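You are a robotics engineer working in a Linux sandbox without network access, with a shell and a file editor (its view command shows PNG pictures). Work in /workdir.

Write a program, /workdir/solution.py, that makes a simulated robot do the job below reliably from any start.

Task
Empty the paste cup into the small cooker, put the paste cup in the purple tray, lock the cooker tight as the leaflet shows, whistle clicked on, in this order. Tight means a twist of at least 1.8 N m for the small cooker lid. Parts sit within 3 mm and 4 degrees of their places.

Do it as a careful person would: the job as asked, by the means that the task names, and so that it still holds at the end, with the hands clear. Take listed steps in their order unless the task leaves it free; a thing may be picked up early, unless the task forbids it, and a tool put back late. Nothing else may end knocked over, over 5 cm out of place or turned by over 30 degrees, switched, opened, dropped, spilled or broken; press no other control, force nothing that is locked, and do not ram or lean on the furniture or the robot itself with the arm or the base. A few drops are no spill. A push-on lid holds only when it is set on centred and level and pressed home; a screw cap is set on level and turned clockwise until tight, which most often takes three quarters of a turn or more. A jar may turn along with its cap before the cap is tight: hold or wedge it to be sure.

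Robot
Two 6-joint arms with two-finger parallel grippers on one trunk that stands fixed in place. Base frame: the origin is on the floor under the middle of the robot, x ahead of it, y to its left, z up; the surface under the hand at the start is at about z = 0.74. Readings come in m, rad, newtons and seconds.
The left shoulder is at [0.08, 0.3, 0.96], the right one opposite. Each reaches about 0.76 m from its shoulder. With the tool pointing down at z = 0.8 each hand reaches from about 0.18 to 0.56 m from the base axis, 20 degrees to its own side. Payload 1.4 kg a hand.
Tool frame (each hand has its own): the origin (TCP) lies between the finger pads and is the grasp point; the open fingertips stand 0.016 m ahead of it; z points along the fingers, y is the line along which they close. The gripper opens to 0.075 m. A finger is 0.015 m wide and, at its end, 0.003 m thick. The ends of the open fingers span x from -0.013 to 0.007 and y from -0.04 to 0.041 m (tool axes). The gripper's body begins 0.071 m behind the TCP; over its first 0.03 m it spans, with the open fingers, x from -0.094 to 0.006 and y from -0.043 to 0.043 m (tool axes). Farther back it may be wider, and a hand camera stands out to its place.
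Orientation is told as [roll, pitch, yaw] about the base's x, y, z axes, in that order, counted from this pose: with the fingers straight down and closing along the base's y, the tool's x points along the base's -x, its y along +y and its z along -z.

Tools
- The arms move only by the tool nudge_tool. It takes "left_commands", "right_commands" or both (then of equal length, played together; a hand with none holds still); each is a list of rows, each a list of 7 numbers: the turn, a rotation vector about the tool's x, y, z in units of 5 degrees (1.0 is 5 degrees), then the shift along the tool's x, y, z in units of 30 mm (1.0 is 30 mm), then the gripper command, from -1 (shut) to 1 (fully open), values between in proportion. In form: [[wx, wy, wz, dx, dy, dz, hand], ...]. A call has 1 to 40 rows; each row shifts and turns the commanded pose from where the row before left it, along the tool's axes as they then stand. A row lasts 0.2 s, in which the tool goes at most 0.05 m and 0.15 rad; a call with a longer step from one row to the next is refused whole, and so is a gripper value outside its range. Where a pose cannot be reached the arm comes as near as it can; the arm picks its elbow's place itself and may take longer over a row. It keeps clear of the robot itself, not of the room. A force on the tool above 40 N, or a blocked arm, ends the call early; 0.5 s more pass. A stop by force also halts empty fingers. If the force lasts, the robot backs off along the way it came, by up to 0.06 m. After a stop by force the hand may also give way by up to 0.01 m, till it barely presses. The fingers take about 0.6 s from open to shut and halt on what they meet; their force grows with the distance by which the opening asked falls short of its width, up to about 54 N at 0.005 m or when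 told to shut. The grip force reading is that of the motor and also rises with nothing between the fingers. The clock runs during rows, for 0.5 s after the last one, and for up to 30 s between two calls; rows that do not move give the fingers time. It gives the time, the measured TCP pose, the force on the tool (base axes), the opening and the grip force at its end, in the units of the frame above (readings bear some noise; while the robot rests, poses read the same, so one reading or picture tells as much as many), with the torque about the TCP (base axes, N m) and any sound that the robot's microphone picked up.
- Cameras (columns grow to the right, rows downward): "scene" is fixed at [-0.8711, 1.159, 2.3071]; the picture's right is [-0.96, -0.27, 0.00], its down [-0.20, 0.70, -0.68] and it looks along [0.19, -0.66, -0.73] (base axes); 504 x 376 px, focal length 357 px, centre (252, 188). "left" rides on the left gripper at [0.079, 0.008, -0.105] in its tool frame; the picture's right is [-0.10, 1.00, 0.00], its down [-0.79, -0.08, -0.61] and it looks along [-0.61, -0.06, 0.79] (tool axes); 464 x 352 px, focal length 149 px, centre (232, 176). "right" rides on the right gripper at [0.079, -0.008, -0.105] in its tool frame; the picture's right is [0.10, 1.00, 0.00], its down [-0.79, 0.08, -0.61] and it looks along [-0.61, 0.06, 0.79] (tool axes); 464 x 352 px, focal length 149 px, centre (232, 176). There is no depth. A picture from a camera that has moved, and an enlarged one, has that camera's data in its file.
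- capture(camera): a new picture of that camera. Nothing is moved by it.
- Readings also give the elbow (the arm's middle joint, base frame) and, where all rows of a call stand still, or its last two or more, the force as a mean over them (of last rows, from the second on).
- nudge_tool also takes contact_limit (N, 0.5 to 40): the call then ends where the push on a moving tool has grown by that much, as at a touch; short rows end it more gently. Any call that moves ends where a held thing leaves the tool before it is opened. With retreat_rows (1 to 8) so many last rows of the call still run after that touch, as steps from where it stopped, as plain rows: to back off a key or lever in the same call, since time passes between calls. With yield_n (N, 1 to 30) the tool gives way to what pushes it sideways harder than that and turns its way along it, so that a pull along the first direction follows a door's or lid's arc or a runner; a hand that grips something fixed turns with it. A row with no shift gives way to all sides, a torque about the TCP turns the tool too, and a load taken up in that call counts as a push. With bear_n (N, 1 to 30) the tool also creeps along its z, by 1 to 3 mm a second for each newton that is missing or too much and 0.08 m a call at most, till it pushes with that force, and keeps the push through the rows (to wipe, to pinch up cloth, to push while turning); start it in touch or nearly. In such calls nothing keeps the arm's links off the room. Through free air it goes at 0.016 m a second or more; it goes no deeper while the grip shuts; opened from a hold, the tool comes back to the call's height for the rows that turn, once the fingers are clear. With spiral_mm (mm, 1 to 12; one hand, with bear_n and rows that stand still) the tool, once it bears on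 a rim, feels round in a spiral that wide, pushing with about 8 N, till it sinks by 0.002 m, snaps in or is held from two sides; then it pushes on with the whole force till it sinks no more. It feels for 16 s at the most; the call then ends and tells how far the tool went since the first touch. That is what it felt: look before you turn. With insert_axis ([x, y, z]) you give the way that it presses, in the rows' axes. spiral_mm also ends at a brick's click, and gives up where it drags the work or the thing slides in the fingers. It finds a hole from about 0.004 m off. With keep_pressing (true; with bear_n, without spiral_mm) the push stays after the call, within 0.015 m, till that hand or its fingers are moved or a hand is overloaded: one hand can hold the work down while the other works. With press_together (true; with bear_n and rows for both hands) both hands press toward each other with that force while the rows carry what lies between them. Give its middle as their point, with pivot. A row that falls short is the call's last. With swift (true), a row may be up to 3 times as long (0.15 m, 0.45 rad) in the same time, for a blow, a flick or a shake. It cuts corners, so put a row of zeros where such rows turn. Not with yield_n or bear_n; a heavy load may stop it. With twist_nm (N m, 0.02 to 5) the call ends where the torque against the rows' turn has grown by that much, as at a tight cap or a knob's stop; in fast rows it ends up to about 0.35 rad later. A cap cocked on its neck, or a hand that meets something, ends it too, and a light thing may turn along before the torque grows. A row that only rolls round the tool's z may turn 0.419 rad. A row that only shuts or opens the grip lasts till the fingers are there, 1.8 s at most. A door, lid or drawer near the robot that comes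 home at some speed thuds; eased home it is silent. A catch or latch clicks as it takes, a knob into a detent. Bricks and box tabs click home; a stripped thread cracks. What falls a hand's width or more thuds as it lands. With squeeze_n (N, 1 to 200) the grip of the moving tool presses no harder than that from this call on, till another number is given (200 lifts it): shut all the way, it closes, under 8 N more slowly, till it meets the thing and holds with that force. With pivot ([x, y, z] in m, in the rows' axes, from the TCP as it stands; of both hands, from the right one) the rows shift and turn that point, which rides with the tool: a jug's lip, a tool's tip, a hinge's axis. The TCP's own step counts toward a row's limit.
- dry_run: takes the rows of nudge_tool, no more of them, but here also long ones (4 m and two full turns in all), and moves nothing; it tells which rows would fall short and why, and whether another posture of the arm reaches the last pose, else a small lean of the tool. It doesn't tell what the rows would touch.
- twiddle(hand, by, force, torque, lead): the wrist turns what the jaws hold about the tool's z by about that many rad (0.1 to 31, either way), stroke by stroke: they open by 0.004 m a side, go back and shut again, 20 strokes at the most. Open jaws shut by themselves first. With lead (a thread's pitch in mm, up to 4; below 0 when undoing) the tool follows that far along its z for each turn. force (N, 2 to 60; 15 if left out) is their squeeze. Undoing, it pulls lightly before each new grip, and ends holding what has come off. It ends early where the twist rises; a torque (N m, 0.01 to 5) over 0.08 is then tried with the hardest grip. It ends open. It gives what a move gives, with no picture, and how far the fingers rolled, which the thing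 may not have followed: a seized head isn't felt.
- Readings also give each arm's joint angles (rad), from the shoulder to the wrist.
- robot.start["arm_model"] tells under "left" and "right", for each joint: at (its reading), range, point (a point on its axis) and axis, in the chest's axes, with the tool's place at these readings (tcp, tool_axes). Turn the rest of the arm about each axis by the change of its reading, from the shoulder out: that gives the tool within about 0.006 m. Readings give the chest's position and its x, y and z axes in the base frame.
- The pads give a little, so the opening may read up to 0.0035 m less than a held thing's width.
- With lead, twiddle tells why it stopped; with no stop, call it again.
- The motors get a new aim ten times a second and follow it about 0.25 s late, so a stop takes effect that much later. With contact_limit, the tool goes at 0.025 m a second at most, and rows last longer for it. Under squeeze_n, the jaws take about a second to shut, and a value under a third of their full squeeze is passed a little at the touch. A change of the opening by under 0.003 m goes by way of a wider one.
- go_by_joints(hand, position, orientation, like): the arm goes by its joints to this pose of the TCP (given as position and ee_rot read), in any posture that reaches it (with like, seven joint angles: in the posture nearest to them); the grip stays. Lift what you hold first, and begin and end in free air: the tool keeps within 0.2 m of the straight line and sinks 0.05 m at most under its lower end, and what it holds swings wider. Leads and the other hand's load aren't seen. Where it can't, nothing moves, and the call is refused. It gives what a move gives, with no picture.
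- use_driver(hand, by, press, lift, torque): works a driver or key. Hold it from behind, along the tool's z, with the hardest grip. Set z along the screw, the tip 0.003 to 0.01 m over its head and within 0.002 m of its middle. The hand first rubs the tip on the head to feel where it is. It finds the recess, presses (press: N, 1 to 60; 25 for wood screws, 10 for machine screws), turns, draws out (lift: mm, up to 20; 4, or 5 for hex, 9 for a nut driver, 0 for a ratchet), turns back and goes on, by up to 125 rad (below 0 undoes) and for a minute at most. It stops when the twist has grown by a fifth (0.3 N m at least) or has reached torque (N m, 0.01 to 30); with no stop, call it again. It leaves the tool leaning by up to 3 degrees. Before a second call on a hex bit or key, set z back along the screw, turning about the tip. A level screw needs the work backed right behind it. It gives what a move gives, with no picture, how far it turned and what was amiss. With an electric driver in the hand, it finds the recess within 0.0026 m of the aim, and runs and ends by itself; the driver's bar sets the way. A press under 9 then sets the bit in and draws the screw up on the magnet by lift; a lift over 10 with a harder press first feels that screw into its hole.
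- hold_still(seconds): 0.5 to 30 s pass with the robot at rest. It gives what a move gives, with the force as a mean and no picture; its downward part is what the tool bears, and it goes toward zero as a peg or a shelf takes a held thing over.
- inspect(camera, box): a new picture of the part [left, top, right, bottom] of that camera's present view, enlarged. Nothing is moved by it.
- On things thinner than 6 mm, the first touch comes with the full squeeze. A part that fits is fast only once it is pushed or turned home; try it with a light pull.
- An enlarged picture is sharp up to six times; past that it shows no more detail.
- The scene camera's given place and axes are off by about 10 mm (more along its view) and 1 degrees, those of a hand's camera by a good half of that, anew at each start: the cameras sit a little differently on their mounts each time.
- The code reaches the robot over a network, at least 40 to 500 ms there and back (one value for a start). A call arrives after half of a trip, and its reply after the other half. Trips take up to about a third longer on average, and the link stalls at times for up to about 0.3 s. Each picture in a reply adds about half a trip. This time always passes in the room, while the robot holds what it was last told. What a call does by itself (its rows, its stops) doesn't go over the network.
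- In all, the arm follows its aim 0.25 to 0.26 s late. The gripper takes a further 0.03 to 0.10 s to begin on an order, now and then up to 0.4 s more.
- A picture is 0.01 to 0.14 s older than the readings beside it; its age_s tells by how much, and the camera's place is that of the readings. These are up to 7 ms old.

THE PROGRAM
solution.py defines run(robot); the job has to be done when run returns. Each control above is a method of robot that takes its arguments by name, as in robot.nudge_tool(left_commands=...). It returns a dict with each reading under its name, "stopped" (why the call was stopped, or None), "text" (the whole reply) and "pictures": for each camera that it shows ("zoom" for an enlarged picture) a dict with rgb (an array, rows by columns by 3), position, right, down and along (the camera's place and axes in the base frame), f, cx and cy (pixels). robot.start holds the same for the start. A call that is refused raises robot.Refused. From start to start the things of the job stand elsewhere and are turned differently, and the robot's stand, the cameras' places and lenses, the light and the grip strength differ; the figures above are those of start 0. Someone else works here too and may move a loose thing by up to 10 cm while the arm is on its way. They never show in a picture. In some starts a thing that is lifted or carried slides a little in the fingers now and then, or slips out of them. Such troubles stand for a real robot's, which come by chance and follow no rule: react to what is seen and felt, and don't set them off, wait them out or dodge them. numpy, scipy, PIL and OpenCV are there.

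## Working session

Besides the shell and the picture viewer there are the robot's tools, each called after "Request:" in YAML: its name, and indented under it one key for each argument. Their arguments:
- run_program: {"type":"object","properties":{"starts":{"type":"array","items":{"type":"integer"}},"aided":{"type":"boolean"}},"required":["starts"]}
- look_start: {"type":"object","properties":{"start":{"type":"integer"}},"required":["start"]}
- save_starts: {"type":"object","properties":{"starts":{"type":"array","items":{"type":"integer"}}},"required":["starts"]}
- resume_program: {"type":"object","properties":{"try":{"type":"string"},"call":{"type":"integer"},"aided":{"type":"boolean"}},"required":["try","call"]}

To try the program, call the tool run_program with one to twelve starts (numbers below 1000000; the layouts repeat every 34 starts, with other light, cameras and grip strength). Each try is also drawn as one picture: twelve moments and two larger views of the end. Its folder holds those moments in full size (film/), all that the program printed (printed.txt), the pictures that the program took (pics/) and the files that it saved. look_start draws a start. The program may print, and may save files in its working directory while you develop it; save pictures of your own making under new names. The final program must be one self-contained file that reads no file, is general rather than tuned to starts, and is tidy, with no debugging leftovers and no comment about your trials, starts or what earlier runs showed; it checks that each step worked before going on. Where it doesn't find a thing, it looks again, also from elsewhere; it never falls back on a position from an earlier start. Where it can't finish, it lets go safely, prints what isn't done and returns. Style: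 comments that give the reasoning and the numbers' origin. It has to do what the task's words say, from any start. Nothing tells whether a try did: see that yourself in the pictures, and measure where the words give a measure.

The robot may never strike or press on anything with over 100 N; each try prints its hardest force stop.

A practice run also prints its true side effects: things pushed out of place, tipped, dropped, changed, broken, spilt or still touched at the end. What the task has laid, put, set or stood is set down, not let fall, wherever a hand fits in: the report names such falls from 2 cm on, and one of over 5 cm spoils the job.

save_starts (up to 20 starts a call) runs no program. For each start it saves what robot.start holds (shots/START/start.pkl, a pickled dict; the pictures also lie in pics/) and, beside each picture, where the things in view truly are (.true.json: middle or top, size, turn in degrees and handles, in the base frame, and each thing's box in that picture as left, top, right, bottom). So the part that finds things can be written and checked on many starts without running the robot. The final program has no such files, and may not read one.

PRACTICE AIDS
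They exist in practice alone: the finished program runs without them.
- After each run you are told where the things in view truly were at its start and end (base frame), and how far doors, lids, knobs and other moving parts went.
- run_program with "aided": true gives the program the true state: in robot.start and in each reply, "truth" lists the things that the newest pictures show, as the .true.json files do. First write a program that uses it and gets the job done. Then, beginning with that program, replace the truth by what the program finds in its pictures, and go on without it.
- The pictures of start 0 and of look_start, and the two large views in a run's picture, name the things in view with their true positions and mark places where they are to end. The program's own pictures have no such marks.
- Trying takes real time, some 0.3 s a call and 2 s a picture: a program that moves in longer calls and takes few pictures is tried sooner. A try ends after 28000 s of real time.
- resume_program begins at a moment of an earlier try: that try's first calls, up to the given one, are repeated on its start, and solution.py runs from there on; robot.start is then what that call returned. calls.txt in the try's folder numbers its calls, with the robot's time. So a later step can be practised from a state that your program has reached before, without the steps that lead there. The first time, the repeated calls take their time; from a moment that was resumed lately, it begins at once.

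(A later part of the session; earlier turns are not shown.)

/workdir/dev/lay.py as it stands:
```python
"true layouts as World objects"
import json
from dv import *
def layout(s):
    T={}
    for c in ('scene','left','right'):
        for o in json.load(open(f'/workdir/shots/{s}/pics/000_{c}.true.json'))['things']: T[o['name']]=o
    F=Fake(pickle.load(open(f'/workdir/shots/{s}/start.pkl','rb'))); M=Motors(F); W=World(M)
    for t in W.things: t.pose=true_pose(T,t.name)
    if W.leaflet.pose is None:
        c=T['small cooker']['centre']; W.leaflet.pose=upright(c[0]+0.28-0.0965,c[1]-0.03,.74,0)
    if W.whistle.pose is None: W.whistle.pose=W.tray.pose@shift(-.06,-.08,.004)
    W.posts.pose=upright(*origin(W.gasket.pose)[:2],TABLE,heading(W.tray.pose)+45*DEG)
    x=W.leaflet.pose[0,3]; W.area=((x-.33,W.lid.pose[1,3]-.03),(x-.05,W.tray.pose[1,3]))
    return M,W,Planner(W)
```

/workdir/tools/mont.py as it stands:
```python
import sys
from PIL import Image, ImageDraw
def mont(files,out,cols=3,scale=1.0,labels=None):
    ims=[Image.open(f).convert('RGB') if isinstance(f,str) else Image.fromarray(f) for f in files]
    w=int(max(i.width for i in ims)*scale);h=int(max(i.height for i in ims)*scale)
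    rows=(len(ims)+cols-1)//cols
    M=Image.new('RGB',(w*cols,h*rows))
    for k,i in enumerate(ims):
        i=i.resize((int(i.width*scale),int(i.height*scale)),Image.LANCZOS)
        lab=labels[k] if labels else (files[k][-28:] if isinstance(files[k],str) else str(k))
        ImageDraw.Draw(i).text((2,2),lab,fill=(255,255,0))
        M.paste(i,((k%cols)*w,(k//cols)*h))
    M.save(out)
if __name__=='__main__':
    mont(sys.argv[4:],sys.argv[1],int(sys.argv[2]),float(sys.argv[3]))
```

```bash
cd /workdir && cat src/70_job.py src/00_head.py
```

```text
# ----------------------------------------------------------------------- job

class Job(Hands):
    """The steps in the order of the task and of the leaflet. Each may be called again after a trouble."""

    def __init__(self, robot):
        super().__init__(robot)
        self.twist = 0.0  # the most that the lid has been felt to bear

    def survey(self):
        world = self.world
        things = [thing for thing in world.things if thing.edges]
        if world.tray.pose is None:
            for arm in self.arms:
                any(world.calibrate(arm) for _ in range(2))
            self.motors.follow({arm: np.linspace(arm.q, lookout(arm, *LOOKOUTS[0]), 20) for arm in self.arms})
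        self.search(things)
        world.place_leaflet(self.first_pictures[-4:])  # again, now that the things have calibrated the arms
        posts = upright(*origin(world.gasket.world())[:2], TABLE, heading(world.tray.world()) + 45 * DEG)
        world.put(world.posts, posts, np.zeros(6), world.tray)
        feet = np.vstack([place(thing.world(), thing.skin[(thing.skin[:, 2] == 0) & (
            (length(thing.skin) < 0.1) | (thing is world.tray))]) for thing in things])[:, :2]
        world.area = feet.min(0) + 0.02, feet.max(0) - 0.02

    def aim_cup(self):
        """Hold the cup over the pot, tipped by 30 degrees, well short of running. Gives the poses of the pour."""
        cup, pot = self.world.cup, self.world.pot
        arm = cup.holder()
        score, poses = self.plan.pour(arm, cup.pose)
        if not np.isfinite(score):
            self.free_hands()
            raise Trouble("the cup cannot be tipped over the pot as it is held")
        before, path = pot.world(), arm.solve(pot.world() @ poses @ invert(cup.pose))
        watcher = self.watch(arm, place(before, pot.skin), path[[0, 3, 7, -1]])
        self.motors.follow({arm: path[:4]}, 0.5)
        secure = self.secure(arm, cup)
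        if not secure or pot not in self.scan(watcher) or not self.unmoved(pot, before):
            self.motors.follow({arm: path[3::-1]}, 0.5)
            if secure:
                raise Trouble("the pot is not where it was")
            self.free_hands()
            raise Trouble("the cup has slid in the fingers")
        return poses

    def empty_cup(self):
        cup, pot = self.world.cup, self.world.pot
        cup.full = True
        for _ in range(3):
            if not cup.holder():
                if lean(cup.world()) > 45 * DEG:
                    raise Trouble("the cup has fallen over with the paste in it")
                self.pick(cup, *self.plan.transfer(cup, self.plan.tray_places))
        if not cup.holder():
            raise Trouble("the cup keeps moving")
        arm, poses = cup.holder(), self.aim_cup()
        path = arm.solve(pot.world() @ poses @ invert(cup.pose))
        self.motors.follow({arm: path[4:]}, 0.28)
        # The paste is thick: it gets time, and a light shake for what clings.
        self.motors.send({arm: [arm.command]}, rest=20)
        self.motors.follow({arm: path[[-2, -1, -2, -1]]}, 0.8)
        self.motors.send({arm: [arm.command]}, rest=15)
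        cup.full, cup.weight = False, 0.6
        self.bear(cup)
        cup.spots = [(STEEL, points, weight) for _, points, weight in cup.spots]
        self.motors.follow({arm: path[::-1]}, 0.6)
        self.see(arm, cup)

    def cup_in_tray(self):
        cup = self.world.cup
        return self.world.in_tray(origin(cup.world())) and lean(cup.world()) < 10 * DEG

    def stow_cup(self):
        world, cup = self.world, self.world.cup
        self.fetch(cup, self.plan.tray_places)
        self.set_down(cup, self.plan.tray_places)
        arm = self.look_at(cup)
        if not self.cup_in_tray():
            raise Trouble("the cup does not stand in the tray")
        # From above, paste colours the whole inside of the cup; a drop on the lip hardly counts.
        inside = [(YELLOW, np.vstack([ring(radius, 0.072, 12) for radius in (0.007, 0.014, 0.02)]), 1)]
        if world.shoot(arm, world.frame(arm, [cup])).spot_score(invert(arm.camera()) @ cup.world(), inside) > 0.15:
            raise Trouble("there is still paste in the cup", redo=self.empty_cup)

    def seated(self, thing, support, height, play, tilt=3.0):
        """Whether a thing is within its play of a support's axis, within 4 mm of a height, and level to a tilt."""
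        pose = invert(support.world()) @ thing.world()
        return length(origin(pose)[:2]) < play and abs(pose[2, 3] - height) < 0.004 and lean(pose) < tilt * DEG

    def lay_gasket(self):
        gasket, pot = self.world.gasket, self.world.pot
        # The outer finger comes to rest on the rim or just inside it, with the gasket in its recess or just over it.
        goal = Goal(pot, shift(z=POT_TOP)[None], entry=0.0)
        self.fetch(gasket, lambda: goal)
        arm, (_, seat, watcher) = gasket.holder(), self.carry(gasket, lambda: goal)
        self.lower(gasket, goal, seat, watcher)
        if not self.seated(gasket, pot, POT_TOP - 0.0005, 0.0025):
            raise Trouble("the gasket has strayed on the way down")
        self.release(gasket, pot, opening=0.013)  # any wider, and that finger would shove the pot
        seen = any(gasket in self.see(eye, gasket, pot) for eye in (watcher, arm))
        if not seen or not self.seated(gasket, pot, GASKET_SEAT, 0.003):
            raise Trouble("the gasket does not lie in its seat")

    def seat_gasket(self):
        world, gasket, pot = self.world, self.world.gasket, self.world.pot
        pot.spots[0] = (GLOSS, *pot.spots[0][1:])  # from now on the rim may look black as well as grey
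        if gasket.parent is pot:  # it has been laid, and a slanting view has raised a doubt
            world.loosen(gasket, spread(1, 0, 3, 2))
            self.see(self.look_at(gasket), gasket, pot)
        # One that lies in its recess, which leaves it 1.5 mm of play, is best left there.
        if gasket.holder() or not self.seated(gasket, pot, GASKET_SEAT, 0.002):
            self.lay_gasket()
        elif gasket.parent is None:
            world.put(gasket, gasket.world(), spread(1, 0, 1, 2), pot)

    def level_lid(self, watcher, tilt):
        """Press the lowered lid level, twice if need be. Gives whether it is then seated to within a tilt."""
        lid, pot, arm = self.world.lid, self.world.pot, self.world.lid.holder()
        self.see(watcher, lid, pot)
        for _ in range(2):
            now = invert(pot.world()) @ lid.world()
            level = pot.world() @ upright(*origin(now)[:2], LID_SEAT, heading(now))
            arm.force, arm.point = -3 * UP, origin(lid.pose)
            self.motors.follow({arm: self.plan.line(arm, level @ invert(lid.pose))}, 0.15, touch=True)
            self.check_grip(arm, lid)
            if lid in self.see(watcher, lid, pot) and self.seated(lid, pot, LID_SEAT, 0.005, tilt):
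                return True
        return False

    def turn_lid(self, angle):
        arm, axis = self.world.lid.holder(), self.world.pot.world()
        swing = axis @ turn(2, np.linspace(0, angle, 11)) @ invert(axis)
        self.motors.follow({arm: arm.solve(swing @ arm.tool())}, 0.15, touch=True)

    def engage_lid(self, watcher):
        """Start the seated lid on its turn and let go. Gives whether it lies level; if not, it is turned back."""
        world, lid, pot = self.world, self.world.lid, self.world.pot
        arm, tool = lid.holder(), invert(lid.pose)
        # The first 10 degrees take little twist and bring the lugs under the rim; then it must not be lifted.
        try:
            self.turn_lid(-10 * DEG)
        finally:
            self.release(lid, pot)
        picture = world.shoot(watcher, world.frame(watcher, [lid, pot]))
        pose = world.unlevelled(picture, lid)
        level = lean(pose) < 2.5 * DEG  # with a lug on top of the rim, it leans by 5
        if not level:
            world.put(pot, pot.world(), spread(0.2, 3, 3, 0.3))
            world.put(lid, pose, spread(2, 2, 3, 3))
        for thing in (lid, pot):
            world.find(picture, thing)
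        if not level:
            self.grasp(lid, arm, tool)
            self.turn_lid(LOCK_TURN - heading(invert(pot.world()) @ lid.world()))
        return level

    def set_lid(self):
        gasket, lid, pot = self.world.gasket, self.world.lid, self.world.pot
        if pot.parent is lid:
            return
        # The far side goes in first. Weight on the handle tips a loose lid, which then cocks with that side on the rim.
        seat = upright(0, 0, LID_SEAT, LOCK_TURN) @ shift(-0.08) @ turn(1, -1.5 * DEG) @ shift(0.08)
        goal = Goal(pot, seat[None], entry=0.008)
        self.fetch(lid, lambda: goal)
        gasket.hidden = pot.hidden = False
        arm, (_, seat, watcher) = lid.holder(), self.carry(lid, lambda: goal)
        if not self.seated(gasket, pot, GASKET_SEAT, 0.004):
            raise Trouble("the gasket has left its seat", redo=self.seat_gasket)
        gasket.hidden = True
        # Let go askew, it would topple. The camera tells its tilt to a degree; cocked on the rim, it leans by 2.
        for tilt in (1.1, 1.2, 1.3, 1.4):
            self.lower(lid, goal, seat, watcher)
            if self.level_lid(watcher, tilt) and self.engage_lid(watcher):
                return
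            self.bear(lid)
            self.rise(arm, 0.02)
        raise Trouble("the lid does not go into its seat")

    def lock_angle(self):
        return -heading(self.world.pot.pose)

    def squeeze(self, roles, poses):
        """Push the lid's handle on in short steps until it stands. Gives the handles' angles and the twist felt."""
        pot, radius = self.world.pot.world(), roles[0][2]
        angles, push, hold, twist, stops = np.array([0, self.lock_angle()]), 0.4, np.inf, 0.0, 0
        while push < 1.6 * TWIST and stops < 4:
            # Both hands push along one line, so that the cooker does not slide.
            across, goal = (pot @ turn(2, angles.mean()))[:3, 1], angles[1] - LOCK_STEP
            for (arm, *_), torque in zip(roles, (min(push, hold), -push)):
                arm.force, arm.point = torque / radius * across, PUSH_POINT
            try:
                self.motors.shove({arm: self.plan.line(arm, tool) for arm, tool in poses(0, goal).items()})
            except Trouble as trouble:
                if isinstance(trouble, NoWay):  # friction helps the hand that holds, so that one can do with less
                    hold = min(push, hold) - 0.4
                stops += 1
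                continue
            x, y, z = np.transpose([place(invert(pot) @ arm.tool(), PUSH_POINT[None])[0] for arm, *_ in roles])
            before, now = angles, np.arctan2(y + [0.014, -0.014], x)
            if now[1] - now[0] < -8 * DEG or abs(z - [PUSH_HEIGHT[1], PUSH_HEIGHT[-1]]).max() > 0.013:
                break  # a hand has slipped off, or there is no stop
            # Friction makes the hand that pushes read high, and the one that holds read low.
            felt = [abs(arm.wrench[2] + np.cross(origin(arm.tool() - pot), arm.wrench[3:])[2]) for arm in self.arms]
            angles, twist = now, max(twist, np.mean(felt))
            headway = np.diff(before - now)[0] / LOCK_STEP
            if (twist if stops else min(felt)) > TWIST and headway < 0.4:
                break
            push += 0.05 + 0.35 * np.clip(1 - headway, 0, 1)
        for arm in self.arms:
            arm.force = np.zeros(3)
        return angles, twist

    def tight(self):
        return self.lock_angle() < 6 * DEG and self.twist > TIGHT

    def close_handles(self):
        """One hand's shut fingers stop the pot's handle while the other's push the lid's handle onto it."""
        world, plan, pot = self.world, self.plan, self.world.pot
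        roles = plan.pushers(pot.world(), self.lock_angle())
        if roles is None:
            raise Trouble("the handles are out of reach")

        def poses(pot_angle, lid_angle):
            return {arm: plan.push_poses(pot.world(), way, pot_angle if way > 0 else lid_angle, *pose)
                    for arm, way, *pose in roles}

        for arm, *_ in roles:
            q = arm.solve(shift(z=0.05) @ poses(-8 * DEG, self.lock_angle() + 8 * DEG)[arm])
            if arm is roles[0][0]:
                self.make_way(arm, q)
            arm.opening = 0.0
            self.travel(arm, q)
        beside = poses(-5 * DEG, self.lock_angle() + 5 * DEG)
        self.motors.follow({arm: plan.line(arm, tool) for arm, tool in beside.items()}, 0.3)
        for arm, tool in beside.items():
            if length(origin(arm.tool() - tool)) > 0.015:
                raise Trouble("something is in the way beside the handles")
            self.settle(arm, PUSH_POINT, place(tool, PUSH_POINT[None])[0], gauge(tool, 6, 4, 2))
        touching = poses(0, self.lock_angle())
        self.motors.follow({arm: plan.line(arm, tool) for arm, tool in touching.items()}, 0.15, touch=True)
        angles, twist = self.squeeze(roles, poses)
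        self.twist = max(self.twist, twist)
        apart = poses(angles[0] - 6 * DEG, angles[1] + 6 * DEG)
        if twist > 1.0:  # else the hands may have pushed nothing but air
            world.couple(pot.world() @ turn(2, angles[1]), max(angles[1] - angles[0], 0))
        self.motors.send({arm: np.linspace(arm.command, arm.aim(arm.solve(tool)), 8) for arm, tool in apart.items()})
        for arm in self.arms:
            self.rise(arm, 0.07, 0.4)

    def tighten(self):
        world, lid, pot = self.world, self.world.lid, self.world.pot
        if not self.tight():
            self.close_handles()
            self.look_at(lid)
        if self.lock_angle() < 6 * DEG and self.twist < 1.0:
            world.put(pot, pot.world(), spread(0.2, 3, 3, 0.3))
            pot.hidden = True
            raise Trouble("the lid turns freely", redo=self.set_lid)
        if not self.tight():
            raise Trouble("the lid is not tight")
        print("The lid is locked; the twist read %.1f N m." % self.twist)

    def press_whistle(self):
        """Press the whistle onto the pin, at one spot after another until it is heard to snap."""
        whistle, lid = self.world.whistle, self.world.lid
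        # At first it is only lowered half way onto the pin, so that it presses little if it misses.
        goal = Goal(lid, shift(z=PIN_TOP - 0.005)[None], entry=0.005)
        self.fetch(whistle, lambda: goal)
        _, seat, watcher = self.carry(whistle, lambda: goal)
        self.motors.heard = ""
        # It finds the pin from 2.8 mm off. The hand's camera tells distances worst, so these are tried first.
        aside = (seat @ invert(whistle.pose))[:3, 1]
        for offset in ((0, 0), (4, 0), (-4, 0), (2, 3), (-2, -3), (2, -3), (-2, 3), (8, 0), (-8, 0)):
            way = np.dot(offset, [np.cross(aside, UP), aside]) / 1000
            self.lower(whistle, goal, shift(*way[:2]) @ seat, watcher)
            for force in (1, 3, 5, 8):
                self.press(whistle, force)
                if "snap" in self.motors.heard:
                    print("The whistle has clicked on.")
                    self.press(whistle, 0)
                    return self.release(whistle, lid)
            self.bear(whistle)
            self.rise(whistle.holder(), 0.012)
        raise Trouble("the whistle has not clicked on")

    def click_whistle(self):
        whistle, lid = self.world.whistle, self.world.lid
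        if whistle.parent is not lid:
            self.press_whistle()
        self.world.put(whistle, lid.world() @ shift(z=WHISTLE_SEAT), spread(1, 0, 1, 2), lid)
        self.look_at(whistle)

    def check_cup(self):
        """The hands, and others, have worked beside the cup since it was put away."""
        if not self.world.cup.holder():
            self.look_at(self.world.cup)
        if self.world.cup.holder() or not self.cup_in_tray():
            self.stow_cup()

    def withdraw(self):
        with contextlib.suppress(Trouble):
            self.free_hands()
        for arm in self.arms:
            self.park(arm)
            thing = self.world.held(arm)
            if thing:  # no proper place was found for it, so it is lowered to the table where it is parked
                self.rise(arm, TABLE - place(thing.world(), thing.skin)[:, 2].min())
                self.release(thing)

    def work(self, steps):
        """Carry out steps of (method, things needed, words) in order. Gives the words for those not done."""
        methods, index, fresh = [step[0] for step in steps], 0, True
        troubles = dict.fromkeys(methods, 0)
        while index < len(steps) and max(troubles.values()) < 6:
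            method, needed, _ = steps[index]
            try:
                if not fresh:
                    self.recover(needed, again=troubles[method] % 3 == 2)
                method()
                index, fresh, self.plan.poor_views = index + 1, True, []
            except Trouble as trouble:
                print("Trouble: %s." % trouble)
                troubles[method] += 1
                if troubles[method] > 1:
                    self.plan.poor_views += [origin(arm.camera()) for arm in self.arms]
                index, fresh = methods.index(trouble.redo or method), False
        return [words for _, _, words in steps[index:]]


def run(robot):
    job = Job(robot)
    tray, pot, lid, cup, gasket, whistle, *_ = job.world.things
    undone = job.work([
        (job.survey, [], "find the things"),
        (job.empty_cup, [cup, pot], "empty the paste cup into the cooker"),
        (job.stow_cup, [cup, tray], "put the cup in the tray"),
        (job.seat_gasket, [gasket, pot], "lay the gasket in the rim"),
        (job.set_lid, [lid, pot], "set the lid on"),
        (job.tighten, [lid], "turn the lid tight"),
        (job.click_whistle, [whistle, lid], "click the whistle on"),
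        (job.check_cup, [cup, tray], "see that the cup still stands in the tray")])
    undone += job.work([(job.withdraw, [], "clear the hands")])
    print("Not done: %s." % "; ".join(undone) if undone else "All steps are done.")
"""Load and lock a small pressure cooker with two arms and their hand cameras."""
import contextlib
import itertools

import cv2
import numpy as np
from scipy.linalg import null_space
from scipy.spatial.distance import cdist
from scipy.spatial.transform import Rotation

TABLE = 0.74  # height of the table top, from the robot's description
DEG = np.pi / 180


class Trouble(Exception):
    """A step did not go as planned. The work goes on with a fresh look, from the step `redo` if one is named."""

    def __init__(self, what, redo=None):
        super().__init__(what)
        self.redo = redo


class NoWay(Trouble):
    """An arm has found no free way, or was halted short of the robot itself."""
```

```bash
cd /workdir && cat src/60_hands.py; sed -n 75,200p src/50_plan.py
```

```text
# ------------------------------------------------------------ looking, handling

# Places of the left hand (x, y, z, tilt) from which its camera looks over the table; the right one's are mirrored.
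LOOKOUTS = [(0.33, 0.3, 1.08, 20), (0.35, 0.1, 1.05, 18), (0.44, 0.42, 1.0, 12), (0.42, 0.2, 1.02, 12),
            (0.5, 0.15, 0.99, 32), (0.5, 0.45, 0.99, 32), (0.28, 0.45, 1.04, 5), (0.28, 0.1, 1.04, 5)]
HOVER = 0.012  # a thing is lined up this far above its first touch; the hand's height scatters by up to 6 mm
BEYOND = 0.004  # and it is lowered this much too far, so that it surely touches


def lookout(arm, x, y, z, tilt):
    return arm.solve(hand(x, y * arm.side, z, 0, tilt * DEG))


def gauge(tool, ahead, aside, up):
    """Turns a miss into multiples of what is allowed (mm): level along the hand, along its jaws, and upward."""
    jaws = tool[:3, 1]
    return np.array([np.cross(jaws, [0, 0, 1]) / ahead, jaws / aside, [0, 0, 1 / up]]) * 1000


class Hands:
    """Looks, grasps and set-downs, each checked before the next begins."""

    def __init__(self, robot):
        self.motors = Motors(robot)
        self.world = World(self.motors)
        self.plan = Planner(self.world)
        self.arms = self.motors.arms
        self.first_pictures = []
        self.fall = None  # the point at which to look first for a thing that has left the hand

    def travel(self, arm, *postures):
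        """Go to the first of some postures to which the way is direct, or failing that, to which there is any."""
        for detours, q in [(False, q) for q in postures] + [(True, q) for q in postures[:2]]:
            if abs(q - arm.q).max() < 1.5 * DEG:
                return
            path = self.plan.route(arm, q, detours)
            if path is not None:
                return self.motors.follow({arm: path}, 0.65 if self.world.held(arm) else 1.0)
        raise NoWay("no free way was found")

    def straight(self, arm, tool, pace=0.3):
        self.motors.follow({arm: self.plan.line(arm, tool)}, pace)

    def rise(self, arm, height, pace=0.3):
        """Lift the hand straight up, as far toward a height as the arm can."""
        tools = shift(z=np.linspace(height, 0, 9)) @ arm.tool()
        self.straight(arm, tools[np.argmax(arm.slack(arm.solve(tools)) > min(DEG, arm.slack(arm.q) - 1e-6))], pace)

    def park(self, arm):
        try:
            self.travel(arm, self.plan.aside(arm))
        except NoWay:  # the arms may be crossed
            for each in (self.plan.other(arm), arm):
                self.travel(each, self.plan.aside(each))

    def make_way(self, arm, *postures):
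        """Park the other arm if it is near this one's way through some postures."""
        other = self.plan.other(arm)
        way = np.vstack([np.linspace(a, b, 6)[1:] for a, b in zip((arm.q, *postures), postures)])
        if gap_between(self.plan.bulk(arm, way), self.plan.bulk(other, other.q)).min() < 0.06:
            self.park(other)

    def settle(self, arm, point, goal, allowed):
        """Bring a point of the tool to a place; `allowed` is a gauge for the miss.

        Friction leaves each joint about 0.25 degrees off. The wrist has the shortest lever, so it does
        the fine work, and the shoulder moves only for what the wrist cannot do.
        """
        for _ in range(4):
            miss = allowed @ (goal - place(arm.tool(), point[None])[0])
            if abs(miss).max() < 1:
                return
            slopes = allowed @ arm.jacobian(arm.q, point)
            for joints in ([3, 4], [1, 3, 4]):
                change = np.zeros(6)
                change[joints] = np.linalg.lstsq(slopes[:, joints], miss, rcond=None)[0]
                if abs(miss - slopes @ change).max() < 0.8:
                    break
            self.motors.adjust(arm, np.clip(change, -2 * DEG, 2 * DEG) * (abs(change) > 0.1 * DEG))

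    def see(self, arm, *things):
        """Measure things in one enlarged picture; gives those that were found."""
        picture = self.world.shoot(arm, self.world.frame(arm, things))
        return [thing for thing in things if self.world.find(picture, thing)]

    def scan(self, arm):
        """Measure all the loose things that a camera shows; gives those that were found."""
        world, picture = self.world, self.world.shoot(arm)
        if world.area is None:
            self.first_pictures.append(picture)
            world.place_leaflet(self.first_pictures[-4:])
        # What has been lost may cover other things, so it comes first; what lies on another thing comes last.
        things = [thing for thing in world.things if thing.edges and not thing.hidden and not thing.holder()]
        things.sort(key=lambda thing: -1 if thing.handled and thing.pose is None else thing.parent is not None)
        return [thing for thing in things if world.find(picture, thing)]

    def overlook(self, points, distance, skip=0):
        """Bring the nearest empty hand's camera over some points, skipping some of the best views. Gives that arm."""
        free = [arm for arm in self.arms if not self.world.held(arm)]
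        arm = min(free, key=lambda arm: length(arm.base - points.mean(0)))
        views = self.plan.viewpoints(arm, points, distance, 15 * DEG)[skip:]
        self.make_way(arm, arm.q, *views[:1])
        self.travel(arm, *views)
        return arm

    def vantages(self):
        """Bring a camera to one place after another, first over and around where a thing fell; yields its arm."""
        if self.fall is not None:
            for middle in [self.fall, *place(upright(*self.fall, self.world.random.uniform(0, 2)), ring(0.1, 0, 3))]:
                with contextlib.suppress(Trouble):
                    yield self.overlook(middle + ring(0.12, 0, 8), 0.28)
        for spot, arm in itertools.product(LOOKOUTS, self.arms[::-1]):
            if not self.world.held(arm):
                with contextlib.suppress(Trouble):
                    self.make_way(arm, lookout(arm, *spot))
                    self.travel(arm, lookout(arm, *spot))
                    yield arm

    def search(self, needed):
        """Look over the table from one place after another until the needed things have been seen.

        The others may have been moved as well, so up to four looks are spent on them too.
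        """
        unseen = {thing for thing in self.world.things
                  if thing.edges and not (thing.holder() or thing.hidden or thing.parent is self.world.lid)}
        for looks, arm in enumerate(self.vantages(), 1):
            unseen -= set(self.scan(arm))
            if not unseen or looks >= 4 and unseen.isdisjoint(needed):
                break
        if not unseen.isdisjoint(needed):
            raise Trouble("not found: " + ", ".join(thing.name for thing in needed if thing in unseen))
        self.fall = None

    def look_at(self, thing):
        """Measure a thing from close above, and give the arm that looked."""
        for skip in (0, 2):  # glare or a dark background may spoil one view
            arm = self.overlook(place(thing.world(), thing.skin), 0.2 + 0.6 * thing.size, skip)
            seen = thing in self.scan(arm)
            if thing.side and thing.parent is None:  # it takes an enlarged picture to tell how it stands or lies
                seen |= self.world.detect(self.world.shoot(arm, self.world.frame(arm, [thing])), thing)
            elif thing.fallen and thing.parent is None:  # and how it lies on the pot
                seen |= thing in self.see(arm, thing, self.world.pot)
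            if seen:
                return arm
        raise Trouble("the %s is not where it was" % thing.name)

    def gripped(self, arm, thing):
        """The jaws show a thing's width to within the give of the pads, a sixth of it or 2.5 mm."""
        width = self.plan.holds[thing].width
        return abs(arm.width - width) < max(0.0025, width / 6)

    def check_grip(self, arm, thing):
        if arm.width < 0.002:
            raise Trouble("the %s has left the hand" % thing.name)

    def secure(self, arm, thing):
        """Look whether a thing is still held as it was taken. One that has slid by half a pad may fall at any time."""
        self.check_grip(arm, thing)
        seen = thing is self.world.lid or self.see(arm, thing)  # a hand sees its lid at too flat an angle
        return seen and self.gripped(arm, thing) and length(origin(invert(thing.pose)) - thing.taken) < 0.008

    def unmoved(self, thing, before):
        step = difference(before, thing.world())
        return length(step[3:]) < 0.02 and length(step[:3]) < 10 * DEG

    def grasp_pose(self, thing, tool):
        """A grasp in the base frame, raised if the fingertips would dig into the table or clamp the pot's rim."""
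        pose = thing.world() @ tool
        half = self.plan.holds[thing].opening / 2
        tips = place(pose, np.array(list(itertools.product((0.0056, -0.0044), (-half, half), [0.016]))))
        return shift(z=max(0, self.world.floor(origin(pose)) - tips[:, 2].min())) @ pose

    def grasp(self, thing, arm, tool):
        """Go straight down to a tool pose in a thing's frame, and shut the jaws on it."""
        pose = self.grasp_pose(thing, tool)
        thing.handled = True
        self.straight(arm, pose)
        if length(origin(arm.tool() - pose)) > 0.012:  # friction alone leaves it up to 9 mm off
            arm.snags.append(arm.q)
            raise Trouble("something is in the way of the hand")
        self.settle(arm, np.zeros(3), origin(pose), gauge(pose, *self.plan.holds[thing].allowed))
        self.motors.jaws(arm, 0.0)
        if not self.gripped(arm, thing):
            raise Trouble("the grasp has missed the %s" % thing.name)
        # Shutting centres the thing between the pads; otherwise it stays as it stood.
        grip = invert(arm.tool()) @ thing.world()
        grip = shift(y=-(grip @ tool)[1, 3]) @ grip
        self.world.put(thing, arm.tool() @ grip, slip(1.8, 1, firm=0.6), arm)
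        thing.taken = origin(invert(grip))

    def pick(self, thing, arm, tool):
        """Grasp a thing, the tool at a pose in its frame, and lift it. The hand stays empty if it moves or slides."""
        world, hold, before = self.world, self.plan.holds[thing], thing.world()
        high = arm.solve(backed(before @ tool, [0.11, 0.09, 0.075, RISE[-1], 0.15]))
        room = self.plan.clearance(arm, high, hold.opening)
        high = high[np.argmax((arm.slack(high) > 0.9 * SLACK) & (room > 0.4 * ROOM))]
        self.make_way(arm, high, arm.solve(before @ tool))
        arm.opening = hold.opening
        self.travel(arm, high)
        # From high up the thing shows whole; the second look, 3 cm over its top, leaves little way to err on.
        height = place(before, thing.skin)[:, 2].max() - origin(before @ tool)[2] + 0.03
        for close in (False, True):
            covered = thing.side and not self.plan.in_sight(origin(arm.camera()), place(thing.world(), thing.skin))
            if thing not in (self.see(arm, thing) if close else self.scan(arm)) and not covered:
                raise Trouble("the %s is not where it was" % thing.name)
            if not self.unmoved(thing, before):
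                return self.rise(arm, 0.04 * close)
            if not close:
                self.straight(arm, backed(self.grasp_pose(thing, tool), height))
        self.grasp(thing, arm, tool)
        self.bear(thing)
        world.loosen((arm, "joints"), 0.2 * abs(arm.sag(arm.q)))  # the links bend a little too, which no motor reads
        self.rise(arm, RISE[-1], 0.25)
        if not self.secure(arm, thing):
            self.free_hands()

    def watch(self, arm, points, postures):
        """Go to the first of some postures, and post the other hand to see some points meanwhile. Gives that arm."""
        self.make_way(arm, *postures)
        self.travel(arm, postures[0])
        other = self.plan.other(arm)
        views = self.plan.viewpoints(other, points, 0.27, 42 * DEG, np.vstack(self.plan.bulk(arm, postures)))
        with contextlib.suppress(NoWay):  # it may see enough from where it is
            self.travel(other, *views)
        return other

    def aim(self, arm, thing, goal):
        """The best of a goal's poses for a thing as it is now held, relative to the goal's support."""
        yaws = turn(2, self.plan.holds[thing].yaws)
        score, tools = self.plan.access(arm, thing, goal, (yaws @ invert(thing.pose))[None])
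        if not np.isfinite(score).any():
            return None
        best = score[:, 0].argmax()
        return goal.poses[best] @ tools[best, 0] @ thing.pose

    def carry(self, thing, make_goal):
        """Carry a held thing high over its goal and see that this is still there. Gives goal, seat and watcher."""
        arm = thing.holder()
        for _ in range(3):
            goal = make_goal()
            seat = self.aim(arm, thing, goal)
            if seat is None:
                raise Trouble("the %s cannot be brought to its place as it is held" % thing.name)
            before = goal.frame() @ seat
            points = place(before, thing.skin)
            if goal.support:
                points = np.vstack([points, place(goal.frame(), goal.support.skin)])
            postures = arm.solve(shift(z=np.array([RISE[-1] - 0.01, 0])) @ before @ invert(thing.pose))
            watcher = self.watch(arm, points, postures)
            if goal.support not in [None, *self.scan(watcher)] and goal.support not in self.scan(arm):
                raise Trouble("the %s is not where it was" % goal.support.name)
            after = goal.frame() @ seat
            free = goal.entry is not None or self.plan.room_at(thing, after[None]) > 0.005
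            if free and length(origin(after - before)) < 0.02:
                return goal, seat, watcher
        raise Trouble("the place for the %s keeps changing" % thing.name)

    def lower(self, thing, goal, seat, watcher):
        """Line a held thing up over its seat by sight, and lower it until it touches."""
        arm, exact, before = thing.holder(), goal.entry is not None, goal.frame() @ seat
        eyes = [watcher] if thing is self.world.lid else [watcher, arm]
        for looks in range(5 if exact else 1):
            self.check_grip(arm, thing)
            if exact and not self.gripped(arm, thing):
                raise Trouble("the %s has slid in the fingers" % thing.name)
            if looks:
                seen = {each for eye in eyes for each in self.see(eye, goal.support, thing)}
                if thing not in seen or length(origin(goal.frame() @ seat - before)) > 0.02:
                    raise Trouble("the %s could not be lined up" % thing.name)
            else:
                for eye in eyes[-1:] if exact else eyes:
                    self.see(eye, thing)
            # The thing hovers on the arc along which the shoulder will lower it.
            point = origin(thing.pose)
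            q = arm.solve(shift(z=goal.entry or 0.0) @ goal.frame() @ seat @ invert(thing.pose))
            arc = arm.jacobian(q, point)[:, 1]
            hover = arm.tool(q + SHOULDER * HOVER / arc[2])
            # It may miss that arc by 0.8 mm, a step of the sticky wrist, and be 7 mm off along it.
            allowed = np.array([[1, 0, -arc[0] / arc[2]], [0, 1, -arc[1] / arc[2]], [0, 0, 0.12]]) / 0.0008
            miss = abs(allowed @ origin(hover @ thing.pose - thing.world())).max()
            askew = length(difference(arm.tool(), hover)[:3]) > 2 * DEG
            if looks and miss < 1.15 + 0.15 * looks and not askew:
                break
            if miss > 6 or askew or not looks:
                self.straight(arm, hover, 0.25)
            if exact:
                self.settle(arm, point, origin(hover @ thing.pose), allowed)
        self.motors.sink(arm, point, origin(thing.world() - goal.frame() @ seat)[2] + BEYOND)

    def bear(self, thing):
        """Take up a held thing's weight with the next move."""
        thing.holder().force, thing.holder().point = thing.weight * UP, place(thing.pose, thing.centre)[0]

    def press(self, thing, force):
        """Hand a held thing's weight over to its seat and press it down with some force more."""
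        self.motors.exert(thing.holder(), -force * UP, origin(thing.pose))

    def release(self, thing, support=None, opening=None):
        """Let go of a thing that stands, and draw the hand away upward."""
        world, arm, pose = self.world, thing.holder(), thing.world()
        floor = world.floor(origin(pose))
        if support is None and lean(pose) > 45 * DEG:
            world.put(thing, shift(z=floor - place(pose, thing.skin)[:, 2].min()) @ pose, spread(5, 8, 5, 2))
        elif support is None:
            world.put(thing, upright(*origin(pose)[:2], floor, heading(pose)), spread(0.3, 3, 4, 0.5))
        elif thing is world.lid:
            world.couple(pose, heading(invert(support.world()) @ pose))
        else:
            world.put(thing, pose, spread(2, 2, 2, 2), support)
        arm.force = np.zeros(3)
        self.motors.jaws(arm, opening or self.plan.holds[thing].opening)
        self.rise(arm, RISE[-1], 0.4)

    def set_down(self, thing, make_goal):
        """Set a held thing down on the table or in the tray."""
        self.lower(thing, *self.carry(thing, make_goal))
        self.press(thing, 0.3)
        self.release(thing)

    def free_hands(self, keep=None):
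        for thing in self.world.things:
            if thing.holder() and thing is not keep:
                self.set_down(thing, lambda: self.plan.free_places(thing))

    def fetch(self, thing, make_goal):
        """Get a thing into a hand that can bring it to a goal, setting it down for a new grasp if need be."""
        self.free_hands(keep=thing)
        for _ in range(5):
            arm = thing.holder()
            if arm:
                if self.gripped(arm, thing) and self.aim(arm, thing, make_goal()) is not None:
                    return
                stopover = self.plan.stopover(thing, make_goal())
                self.set_down(thing, lambda: stopover)
                self.look_at(thing)
            self.pick(thing, *self.plan.transfer(thing, make_goal, lambda: self.plan.stopover(thing, make_goal())))
        raise Trouble("the %s could not be fetched" % thing.name)

    def recover(self, needed, again):
        """After a trouble: note what is still held, draw both hands back, and look for the things needed next.

        If there is trouble `again` in the same step, the grasp may be to blame, so what is held is put down.
        """
        for arm in self.arms:
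            thing = self.world.held(arm)
            if thing and arm.width > 0.002:
                self.bear(thing)
            else:
                arm.force = np.zeros(3)
                if thing:  # there is no telling how far it has rolled, and a flat thing may stick up beside the hand
                    thing.lost = thing.world()
                    self.fall = np.r_[origin(thing.lost)[:2], TABLE + POT_TOP * (not thing.side)]
                    thing.pose = thing.parent = thing = None
                    self.rise(arm, 0.08)
                elif arm.opening == 0 and arm.width > 0.002:
                    self.motors.jaws(arm, min(arm.width + 0.02, OPEN))
            if self.plan.clearance(arm, arm.q, arm.width, thing, thing and thing.pose) < TRANSIT:
                self.rise(arm, 0.06)
        for arm in sorted(self.arms, key=lambda arm: self.world.held(arm) is not None):
            self.park(arm)
            if not self.world.held(arm) and arm.opening < OPEN:  # shut fingers hide the middle of the picture
                self.motors.jaws(arm, OPEN)
        self.search(needed)
        if again:
            self.free_hands()
        for thing in needed:
            if thing.handled and thing.parent is None:
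                self.look_at(thing)
    """The least distance from a solid or thing at a frame to each group of balls."""
    return (solid.distance(place(invert(frame), parts[..., :3])) - parts[..., 3]).min(-1)


def gap_between(parts, others):
    apart = cdist(parts.reshape(-1, 4)[:, :3], others[:, :3]) - others[:, 3]
    return (apart.min(1).reshape(parts.shape[:-1]) - parts[..., 3]).min(-1)


class Planner:
    """Chooses among sampled poses by reach and by clearance from all that is known to be there."""

    def __init__(self, world):
        self.world, self.arms, self.holds = world, world.arms, make_holds(world)
        self.poor_views = []  # where the cameras were when the present step failed repeatedly

    def other(self, arm):
        return self.arms[arm is self.arms[0]]

    def bulk(self, arm, q):
        """An arm and what it holds, as balls."""
        parts, thing = arm_parts(arm, q, arm.width), self.world.held(arm)
        if thing:
            parts.append(balls(place(arm.tool(q) @ thing.pose, thing.skin), 0.004))
        return np.concatenate(parts, -2)

    def clearance(self, arm, q, width, carried=None, grip=None, touch=(), others=None):
        """The room around an arm in each posture. Fingers and a carried thing may meet the things in `touch`."""
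        parts = arm_parts(arm, q, width)
        if grip is not None:
            parts.insert(0, balls(place(arm.tool(q) @ grip, carried.skin), 0.0))
        fine, coarse = np.concatenate(parts[:-6], -2), np.concatenate(parts[-6:], -2)
        whole = np.concatenate(parts[:-3], -2)
        # Fingers go where they are sent more exactly than the wrist does, so they need less room.
        room = np.minimum(fine[..., 2].min(-1) + 0.022, (coarse[..., 2] - coarse[..., 3]).min(-1) - TRAY_FLOOR) - TABLE
        room = np.min([room, *(gap(solid, np.eye(4), whole) for solid in SHELF),
                       gap(Drum(0.075, 0, 1.1), shift(*arm.base[:2]), whole),
                       *(0.1 * length(q - snag) for snag in arm.snags)], axis=0)
        for thing in self.world.things:
            if thing.pose is not None and thing is not carried and thing.holder() is None:
                room = np.minimum(room, gap(thing, thing.world(), coarse))
                if thing not in touch and (thing.parent or thing) not in touch:
                    room = np.minimum(room, gap(thing, thing.world(), fine) + 0.005)
        if others is not None:
            room = np.minimum(room, gap_between(np.concatenate(parts, -2), others) - SHY)
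        return room

    def rate(self, arm, tools, width, carried=None, grip=None, touch=(), others=None, need=ROOM):
        """Scores of up to 2 for moves, whose poses run along the first axis; minus infinity if impossible."""
        q = arm.solve(tools)
        slack, score = arm.slack(q).min(0), np.full(q.shape[1:-1], -np.inf)
        # The jaws may slant by 27 degrees, but a leaning lid has to be taken as its handle lies.
        good = (slack > SLACK) & ((abs(tools[0, ..., 2, 1]) < 0.45) | (carried is self.world.lid))
        if good.any():
            grip = None if grip is None else np.broadcast_to(grip, tools.shape)[:, good]
            room = self.clearance(arm, q[:, good], width, carried, grip, touch, others).min(0)
            score[good] = np.where(room > need, np.minimum(room / 0.022, 1), -np.inf)
            # Away from the joints' limits, with a straight wrist and with level jaws is best.
            score[good] += np.minimum(slack[good] / (15 * DEG), 1) - 0.15 * abs(q[0, good, 4])
            score[good] -= 4 * abs(tools[0, good, 2, 1])
        return score

    def in_sight(self, eyes, points):
        """Whether the middle of some points shows from each of some places, past the things apart from them."""
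        middle = (points.min(0) + points.max(0)) / 2
        line = balls(middle + (eyes[..., None, :] - middle) * np.linspace(0.1, 0.7, 13)[:, None], 0.01)
        return np.all([(gap(thing, thing.world(), line) > 0) | (gap(thing, thing.world(), balls(points, 0.0)) < 0.001)
                       for thing in self.world.things if thing.pose is not None and not thing.holder()], axis=0)

    def failures(self, eyes):
        """How many of the poor views lie within 5 cm of the vertical through each of some places."""
        return sum(length((eyes - eye)[..., :2]) < 0.05 for eye in self.poor_views)

    def access(self, arm, thing, goal, tools=None):
        """For each of a goal's poses and each kind of hold: the best score, and its tool pose in the thing's frame."""
        hold = self.holds[thing]
        tools = hold.tools if tools is None else tools
        moves = shift(z=RISE[:, None, None, None]) @ goal.frame() @ goal.poses[:, None, None] @ tools
        score = self.rate(arm, moves, hold.opening, thing, invert(tools), touch=(goal.support,))
        return score.max(-1) + goal.merit[:, None], tools[np.arange(len(tools)), score.argmax(-1)]

    def grasps(self, arm, thing, need):
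        """For each kind of hold: the best score for a thing where it is, and that tool pose in its frame."""
        hold = self.holds[thing]
        moves = backed(thing.world() @ hold.tools, RISE[:, None, None])
        score = self.rate(arm, moves, hold.opening, thing, touch=(thing, thing.parent), need=need)
        eyes = origin(moves[1] @ arm.mount)
        score -= 0.5 * self.failures(eyes)
        if thing.side:  # a neighbour may hide so small a thing from the hand's camera
            score -= 0.8 * ~self.in_sight(eyes, place(thing.world(), thing.skin))
        return score.max(-1), hold.tools[np.arange(len(score)), score.argmax(-1)]

    def transfer(self, thing, *make_goals):
        """The best arm, and its tool pose in a thing's frame, to take the thing to the first goal that allows it.

        What has fallen or been moved may lie in a tight spot. Then less room has to do, down to a brush of a finger.
        """
        hold = self.holds[thing]
        for need, make_goal in itertools.product((ROOM, ROOM / 2, 0), make_goals):
            goal, best = None, (-np.inf,)
            for arm in self.arms:
                score, tools = self.grasps(arm, thing, need)
                for kind in np.flatnonzero(np.isfinite(score)):
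                    goal = goal or make_goal()
                    end = self.access(arm, thing, goal, hold.tools[kind][None])[0].max(initial=-np.inf)
                    if thing.full:  # a cup that cannot go straight on to the tray will be set down for the other arm
                        end = self.pour(arm, invert(tools[kind]))[0] + max(0.5 * end, -0.3)
                    if score[kind] + hold.merit[kind] + end > best[0]:
                        best = score[kind] + hold.merit[kind] + end, arm, tools[kind]
            if np.isfinite(best[0]):
                return best[1:]
        raise Trouble("no grasp leads on with the %s" % thing.name)

    def room_at(self, thing, poses):
        """How far a thing would stand from all others at each of some poses; the tray does not count."""
        skins = balls(place(poses, thing.skin), 0.0)
        return np.min([gap(each, each.world(), skins) for each in self.world.things
                       if each not in (thing, self.world.tray) and each.pose is not None and not each.holder()], axis=0)

    def free_places(self, thing):
        """Places on the table with room for a thing, the nearer the better."""
        world, count = self.world, 300 if thing.turns else 40
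        x, y, yaw = world.random.uniform([*world.area[0], 0], [*world.area[1], 2 * np.pi], (10 * count, 3)).T
        spots = upright(x, y, TABLE, yaw)
        # A tall thing that has swung in the fingers may have to be set down leaning, and then rights itself.
        # The hold of one that had fallen may only allow laying it down, turned another way.
```

```bash
cd /workdir && grep -n "def \|^class " dev/mock.py | head -60; grep -n "World\.\w* *=" dev/mock.py
```

```text
9:class Mock:
11:    def __init__(s,n,disturb):
15:    def support(s,t):
21:    def disturb(s,a):
29:    def nudge_tool(s,**kw):
91:    def time(s): return s.t+time.process_time()-s.cpu
92:    def capture(s,camera,box=None):
96:def adopt(W,pic,t):
102:def track(W,pic,t,slack,drops=()):
105:def detect(W,pic,t):
110:def squeeze(J,roles,poses):
112:def place_leaflet(W,pics): W.leaflet.pose=MOCK.T['leaflet'].world()
113:World.place_leaflet=place_leaflet; Job.squeeze=squeeze; World.track=track; World.detect=detect; World.calibrate=lambda W,a:True
```

```bash
cd /workdir && for n in 218 219 221 223; do ls runs/047_start$n/pics/*.png | tail -3 | head -1; done; ls runs/047_start218/pics/*.png | tail -5
```

```text
runs/047_start218/pics/225_left.png
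runs/047_start219/pics/203_right.png
runs/047_start221/pics/229_right.png
runs/047_start223/pics/216_right.png
runs/047_start218/pics/214_zoom.png
runs/047_start218/pics/215_zoom.png
runs/047_start218/pics/225_left.png
runs/047_start218/pics/227_left.png
runs/047_start218/pics/228_zoom.png
```

```bash
cd /workdir && sed -n 90,140p dev/mock.py; python3 tools/mont.py tmp/w47.png 2 1.5 runs/047_start218/pics/225_left.png runs/047_start219/pics/203_right.png runs/047_start221/pics/229_right.png runs/047_start223/pics/216_right.png
```

```text
        return r
    def time(s): return s.t+time.process_time()-s.cpu
    def capture(s,camera,box=None):
        s.n+=1; s.pics+=1; s.t+=.8; L=s.start['pictures'][camera]; k=1 if box is None else 464/(box[2]-box[0]); b=box or [0,0]
        return {'text':'','pictures':{camera:dict(rgb=BLANK,f=L['f']*k,cx=(L['cx']-b[0])*k,cy=(L['cy']-b[1])*k)}}
    inspect=capture
def adopt(W,pic,t):
    T=MOCK.T[t.name]; p=T.world()@shift(*MOCK.rng.normal(size=3)*[.0003,.0003,0])
    if not t.turns and t.pose is not None and lean(invert(p)@t.world())<.5: p=p@turn(2,heading(invert(p)@t.world()))
    elif t.side and lean(p)>.7: p=p@turn(2,np.arctan2(-p[2,1],-p[2,0]))
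    if t.pose is None: t.parent=None
    t.pose=np.eye(4); t.pose=invert(t.world())@p; return True
def track(W,pic,t,slack,drops=()):
    T=MOCK.T[t.name].world(); rows,share=W.visible(pic,t,t.world())
    return share>.2 and len(rows)>=14 and lean(invert(T)@t.world())<.5 and length(origin(T)-origin(t.world()))<.004+3*max([x[3] for x in slack],default=-1) and adopt(W,pic,t)
def detect(W,pic,t):
    T=MOCK.T[t.name].world(); eye=origin(pic.arm.camera())
    if not t.edges: return adopt(W,pic,t)
    rows,share=W.visible(pic,t,T); t.fallen|=bool(lean(T)>1)
    return length(origin(T)-eye)<1.6*(eye[2]-TABLE) and share>.55 and (not t.turns or (rows[:,0]>.095).sum()>14) and adopt(W,pic,t)
def squeeze(J,roles,poses):
    MOCK.W.lid.pose=upright(0,0,LID_SEAT,0); J.motors.follow({a:J.plan.line(a,t) for a,t in poses(0,0).items()},.15,touch=True); MOCK.t+=25; return np.zeros(2),2.7
def place_leaflet(W,pics): W.leaflet.pose=MOCK.T['leaflet'].world()
World.place_leaflet=place_leaflet; Job.squeeze=squeeze; World.track=track; World.detect=detect; World.calibrate=lambda W,a:True
V='-v' in sys.argv
if V:
    G=dict(vars(lib)); src=open('/workdir/dev/h_trace.py').read().split('#CUT')[0]
    lib.PUSH_FORCE=0
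    class RR: truth={}; fresh=[]; n=property(lambda s:MOCK.n); last=property(lambda s:{'time_s':MOCK.time()})
    G.update(say=print); exec(src,G); G['R']=RR(); G['PICS']=False
if __name__=='__main__':
  for n in [int(a) for a in sys.argv[1:] if a[0]!='-'] or range(34):
    MOCK=Mock(n,'-d' in sys.argv); out=io.StringIO()
    try:
        with contextlib.redirect_stdout(sys.stdout if V else out): lib.run(MOCK)
    except Exception: print(traceback.format_exc()[-900:])
    print(n,'t%.0f c%d p%d'%(MOCK.time(),MOCK.n,MOCK.pics),' '.join(dict.fromkeys(MOCK.notes)),dict(list({k:round(v*1e3) for k,v in MOCK.worst.items()}.items())[:5]) or '','|',out.getvalue().replace('\n',' ').replace('Trouble: ','').replace('All steps are done.','OK')[:420],flush=True)
```

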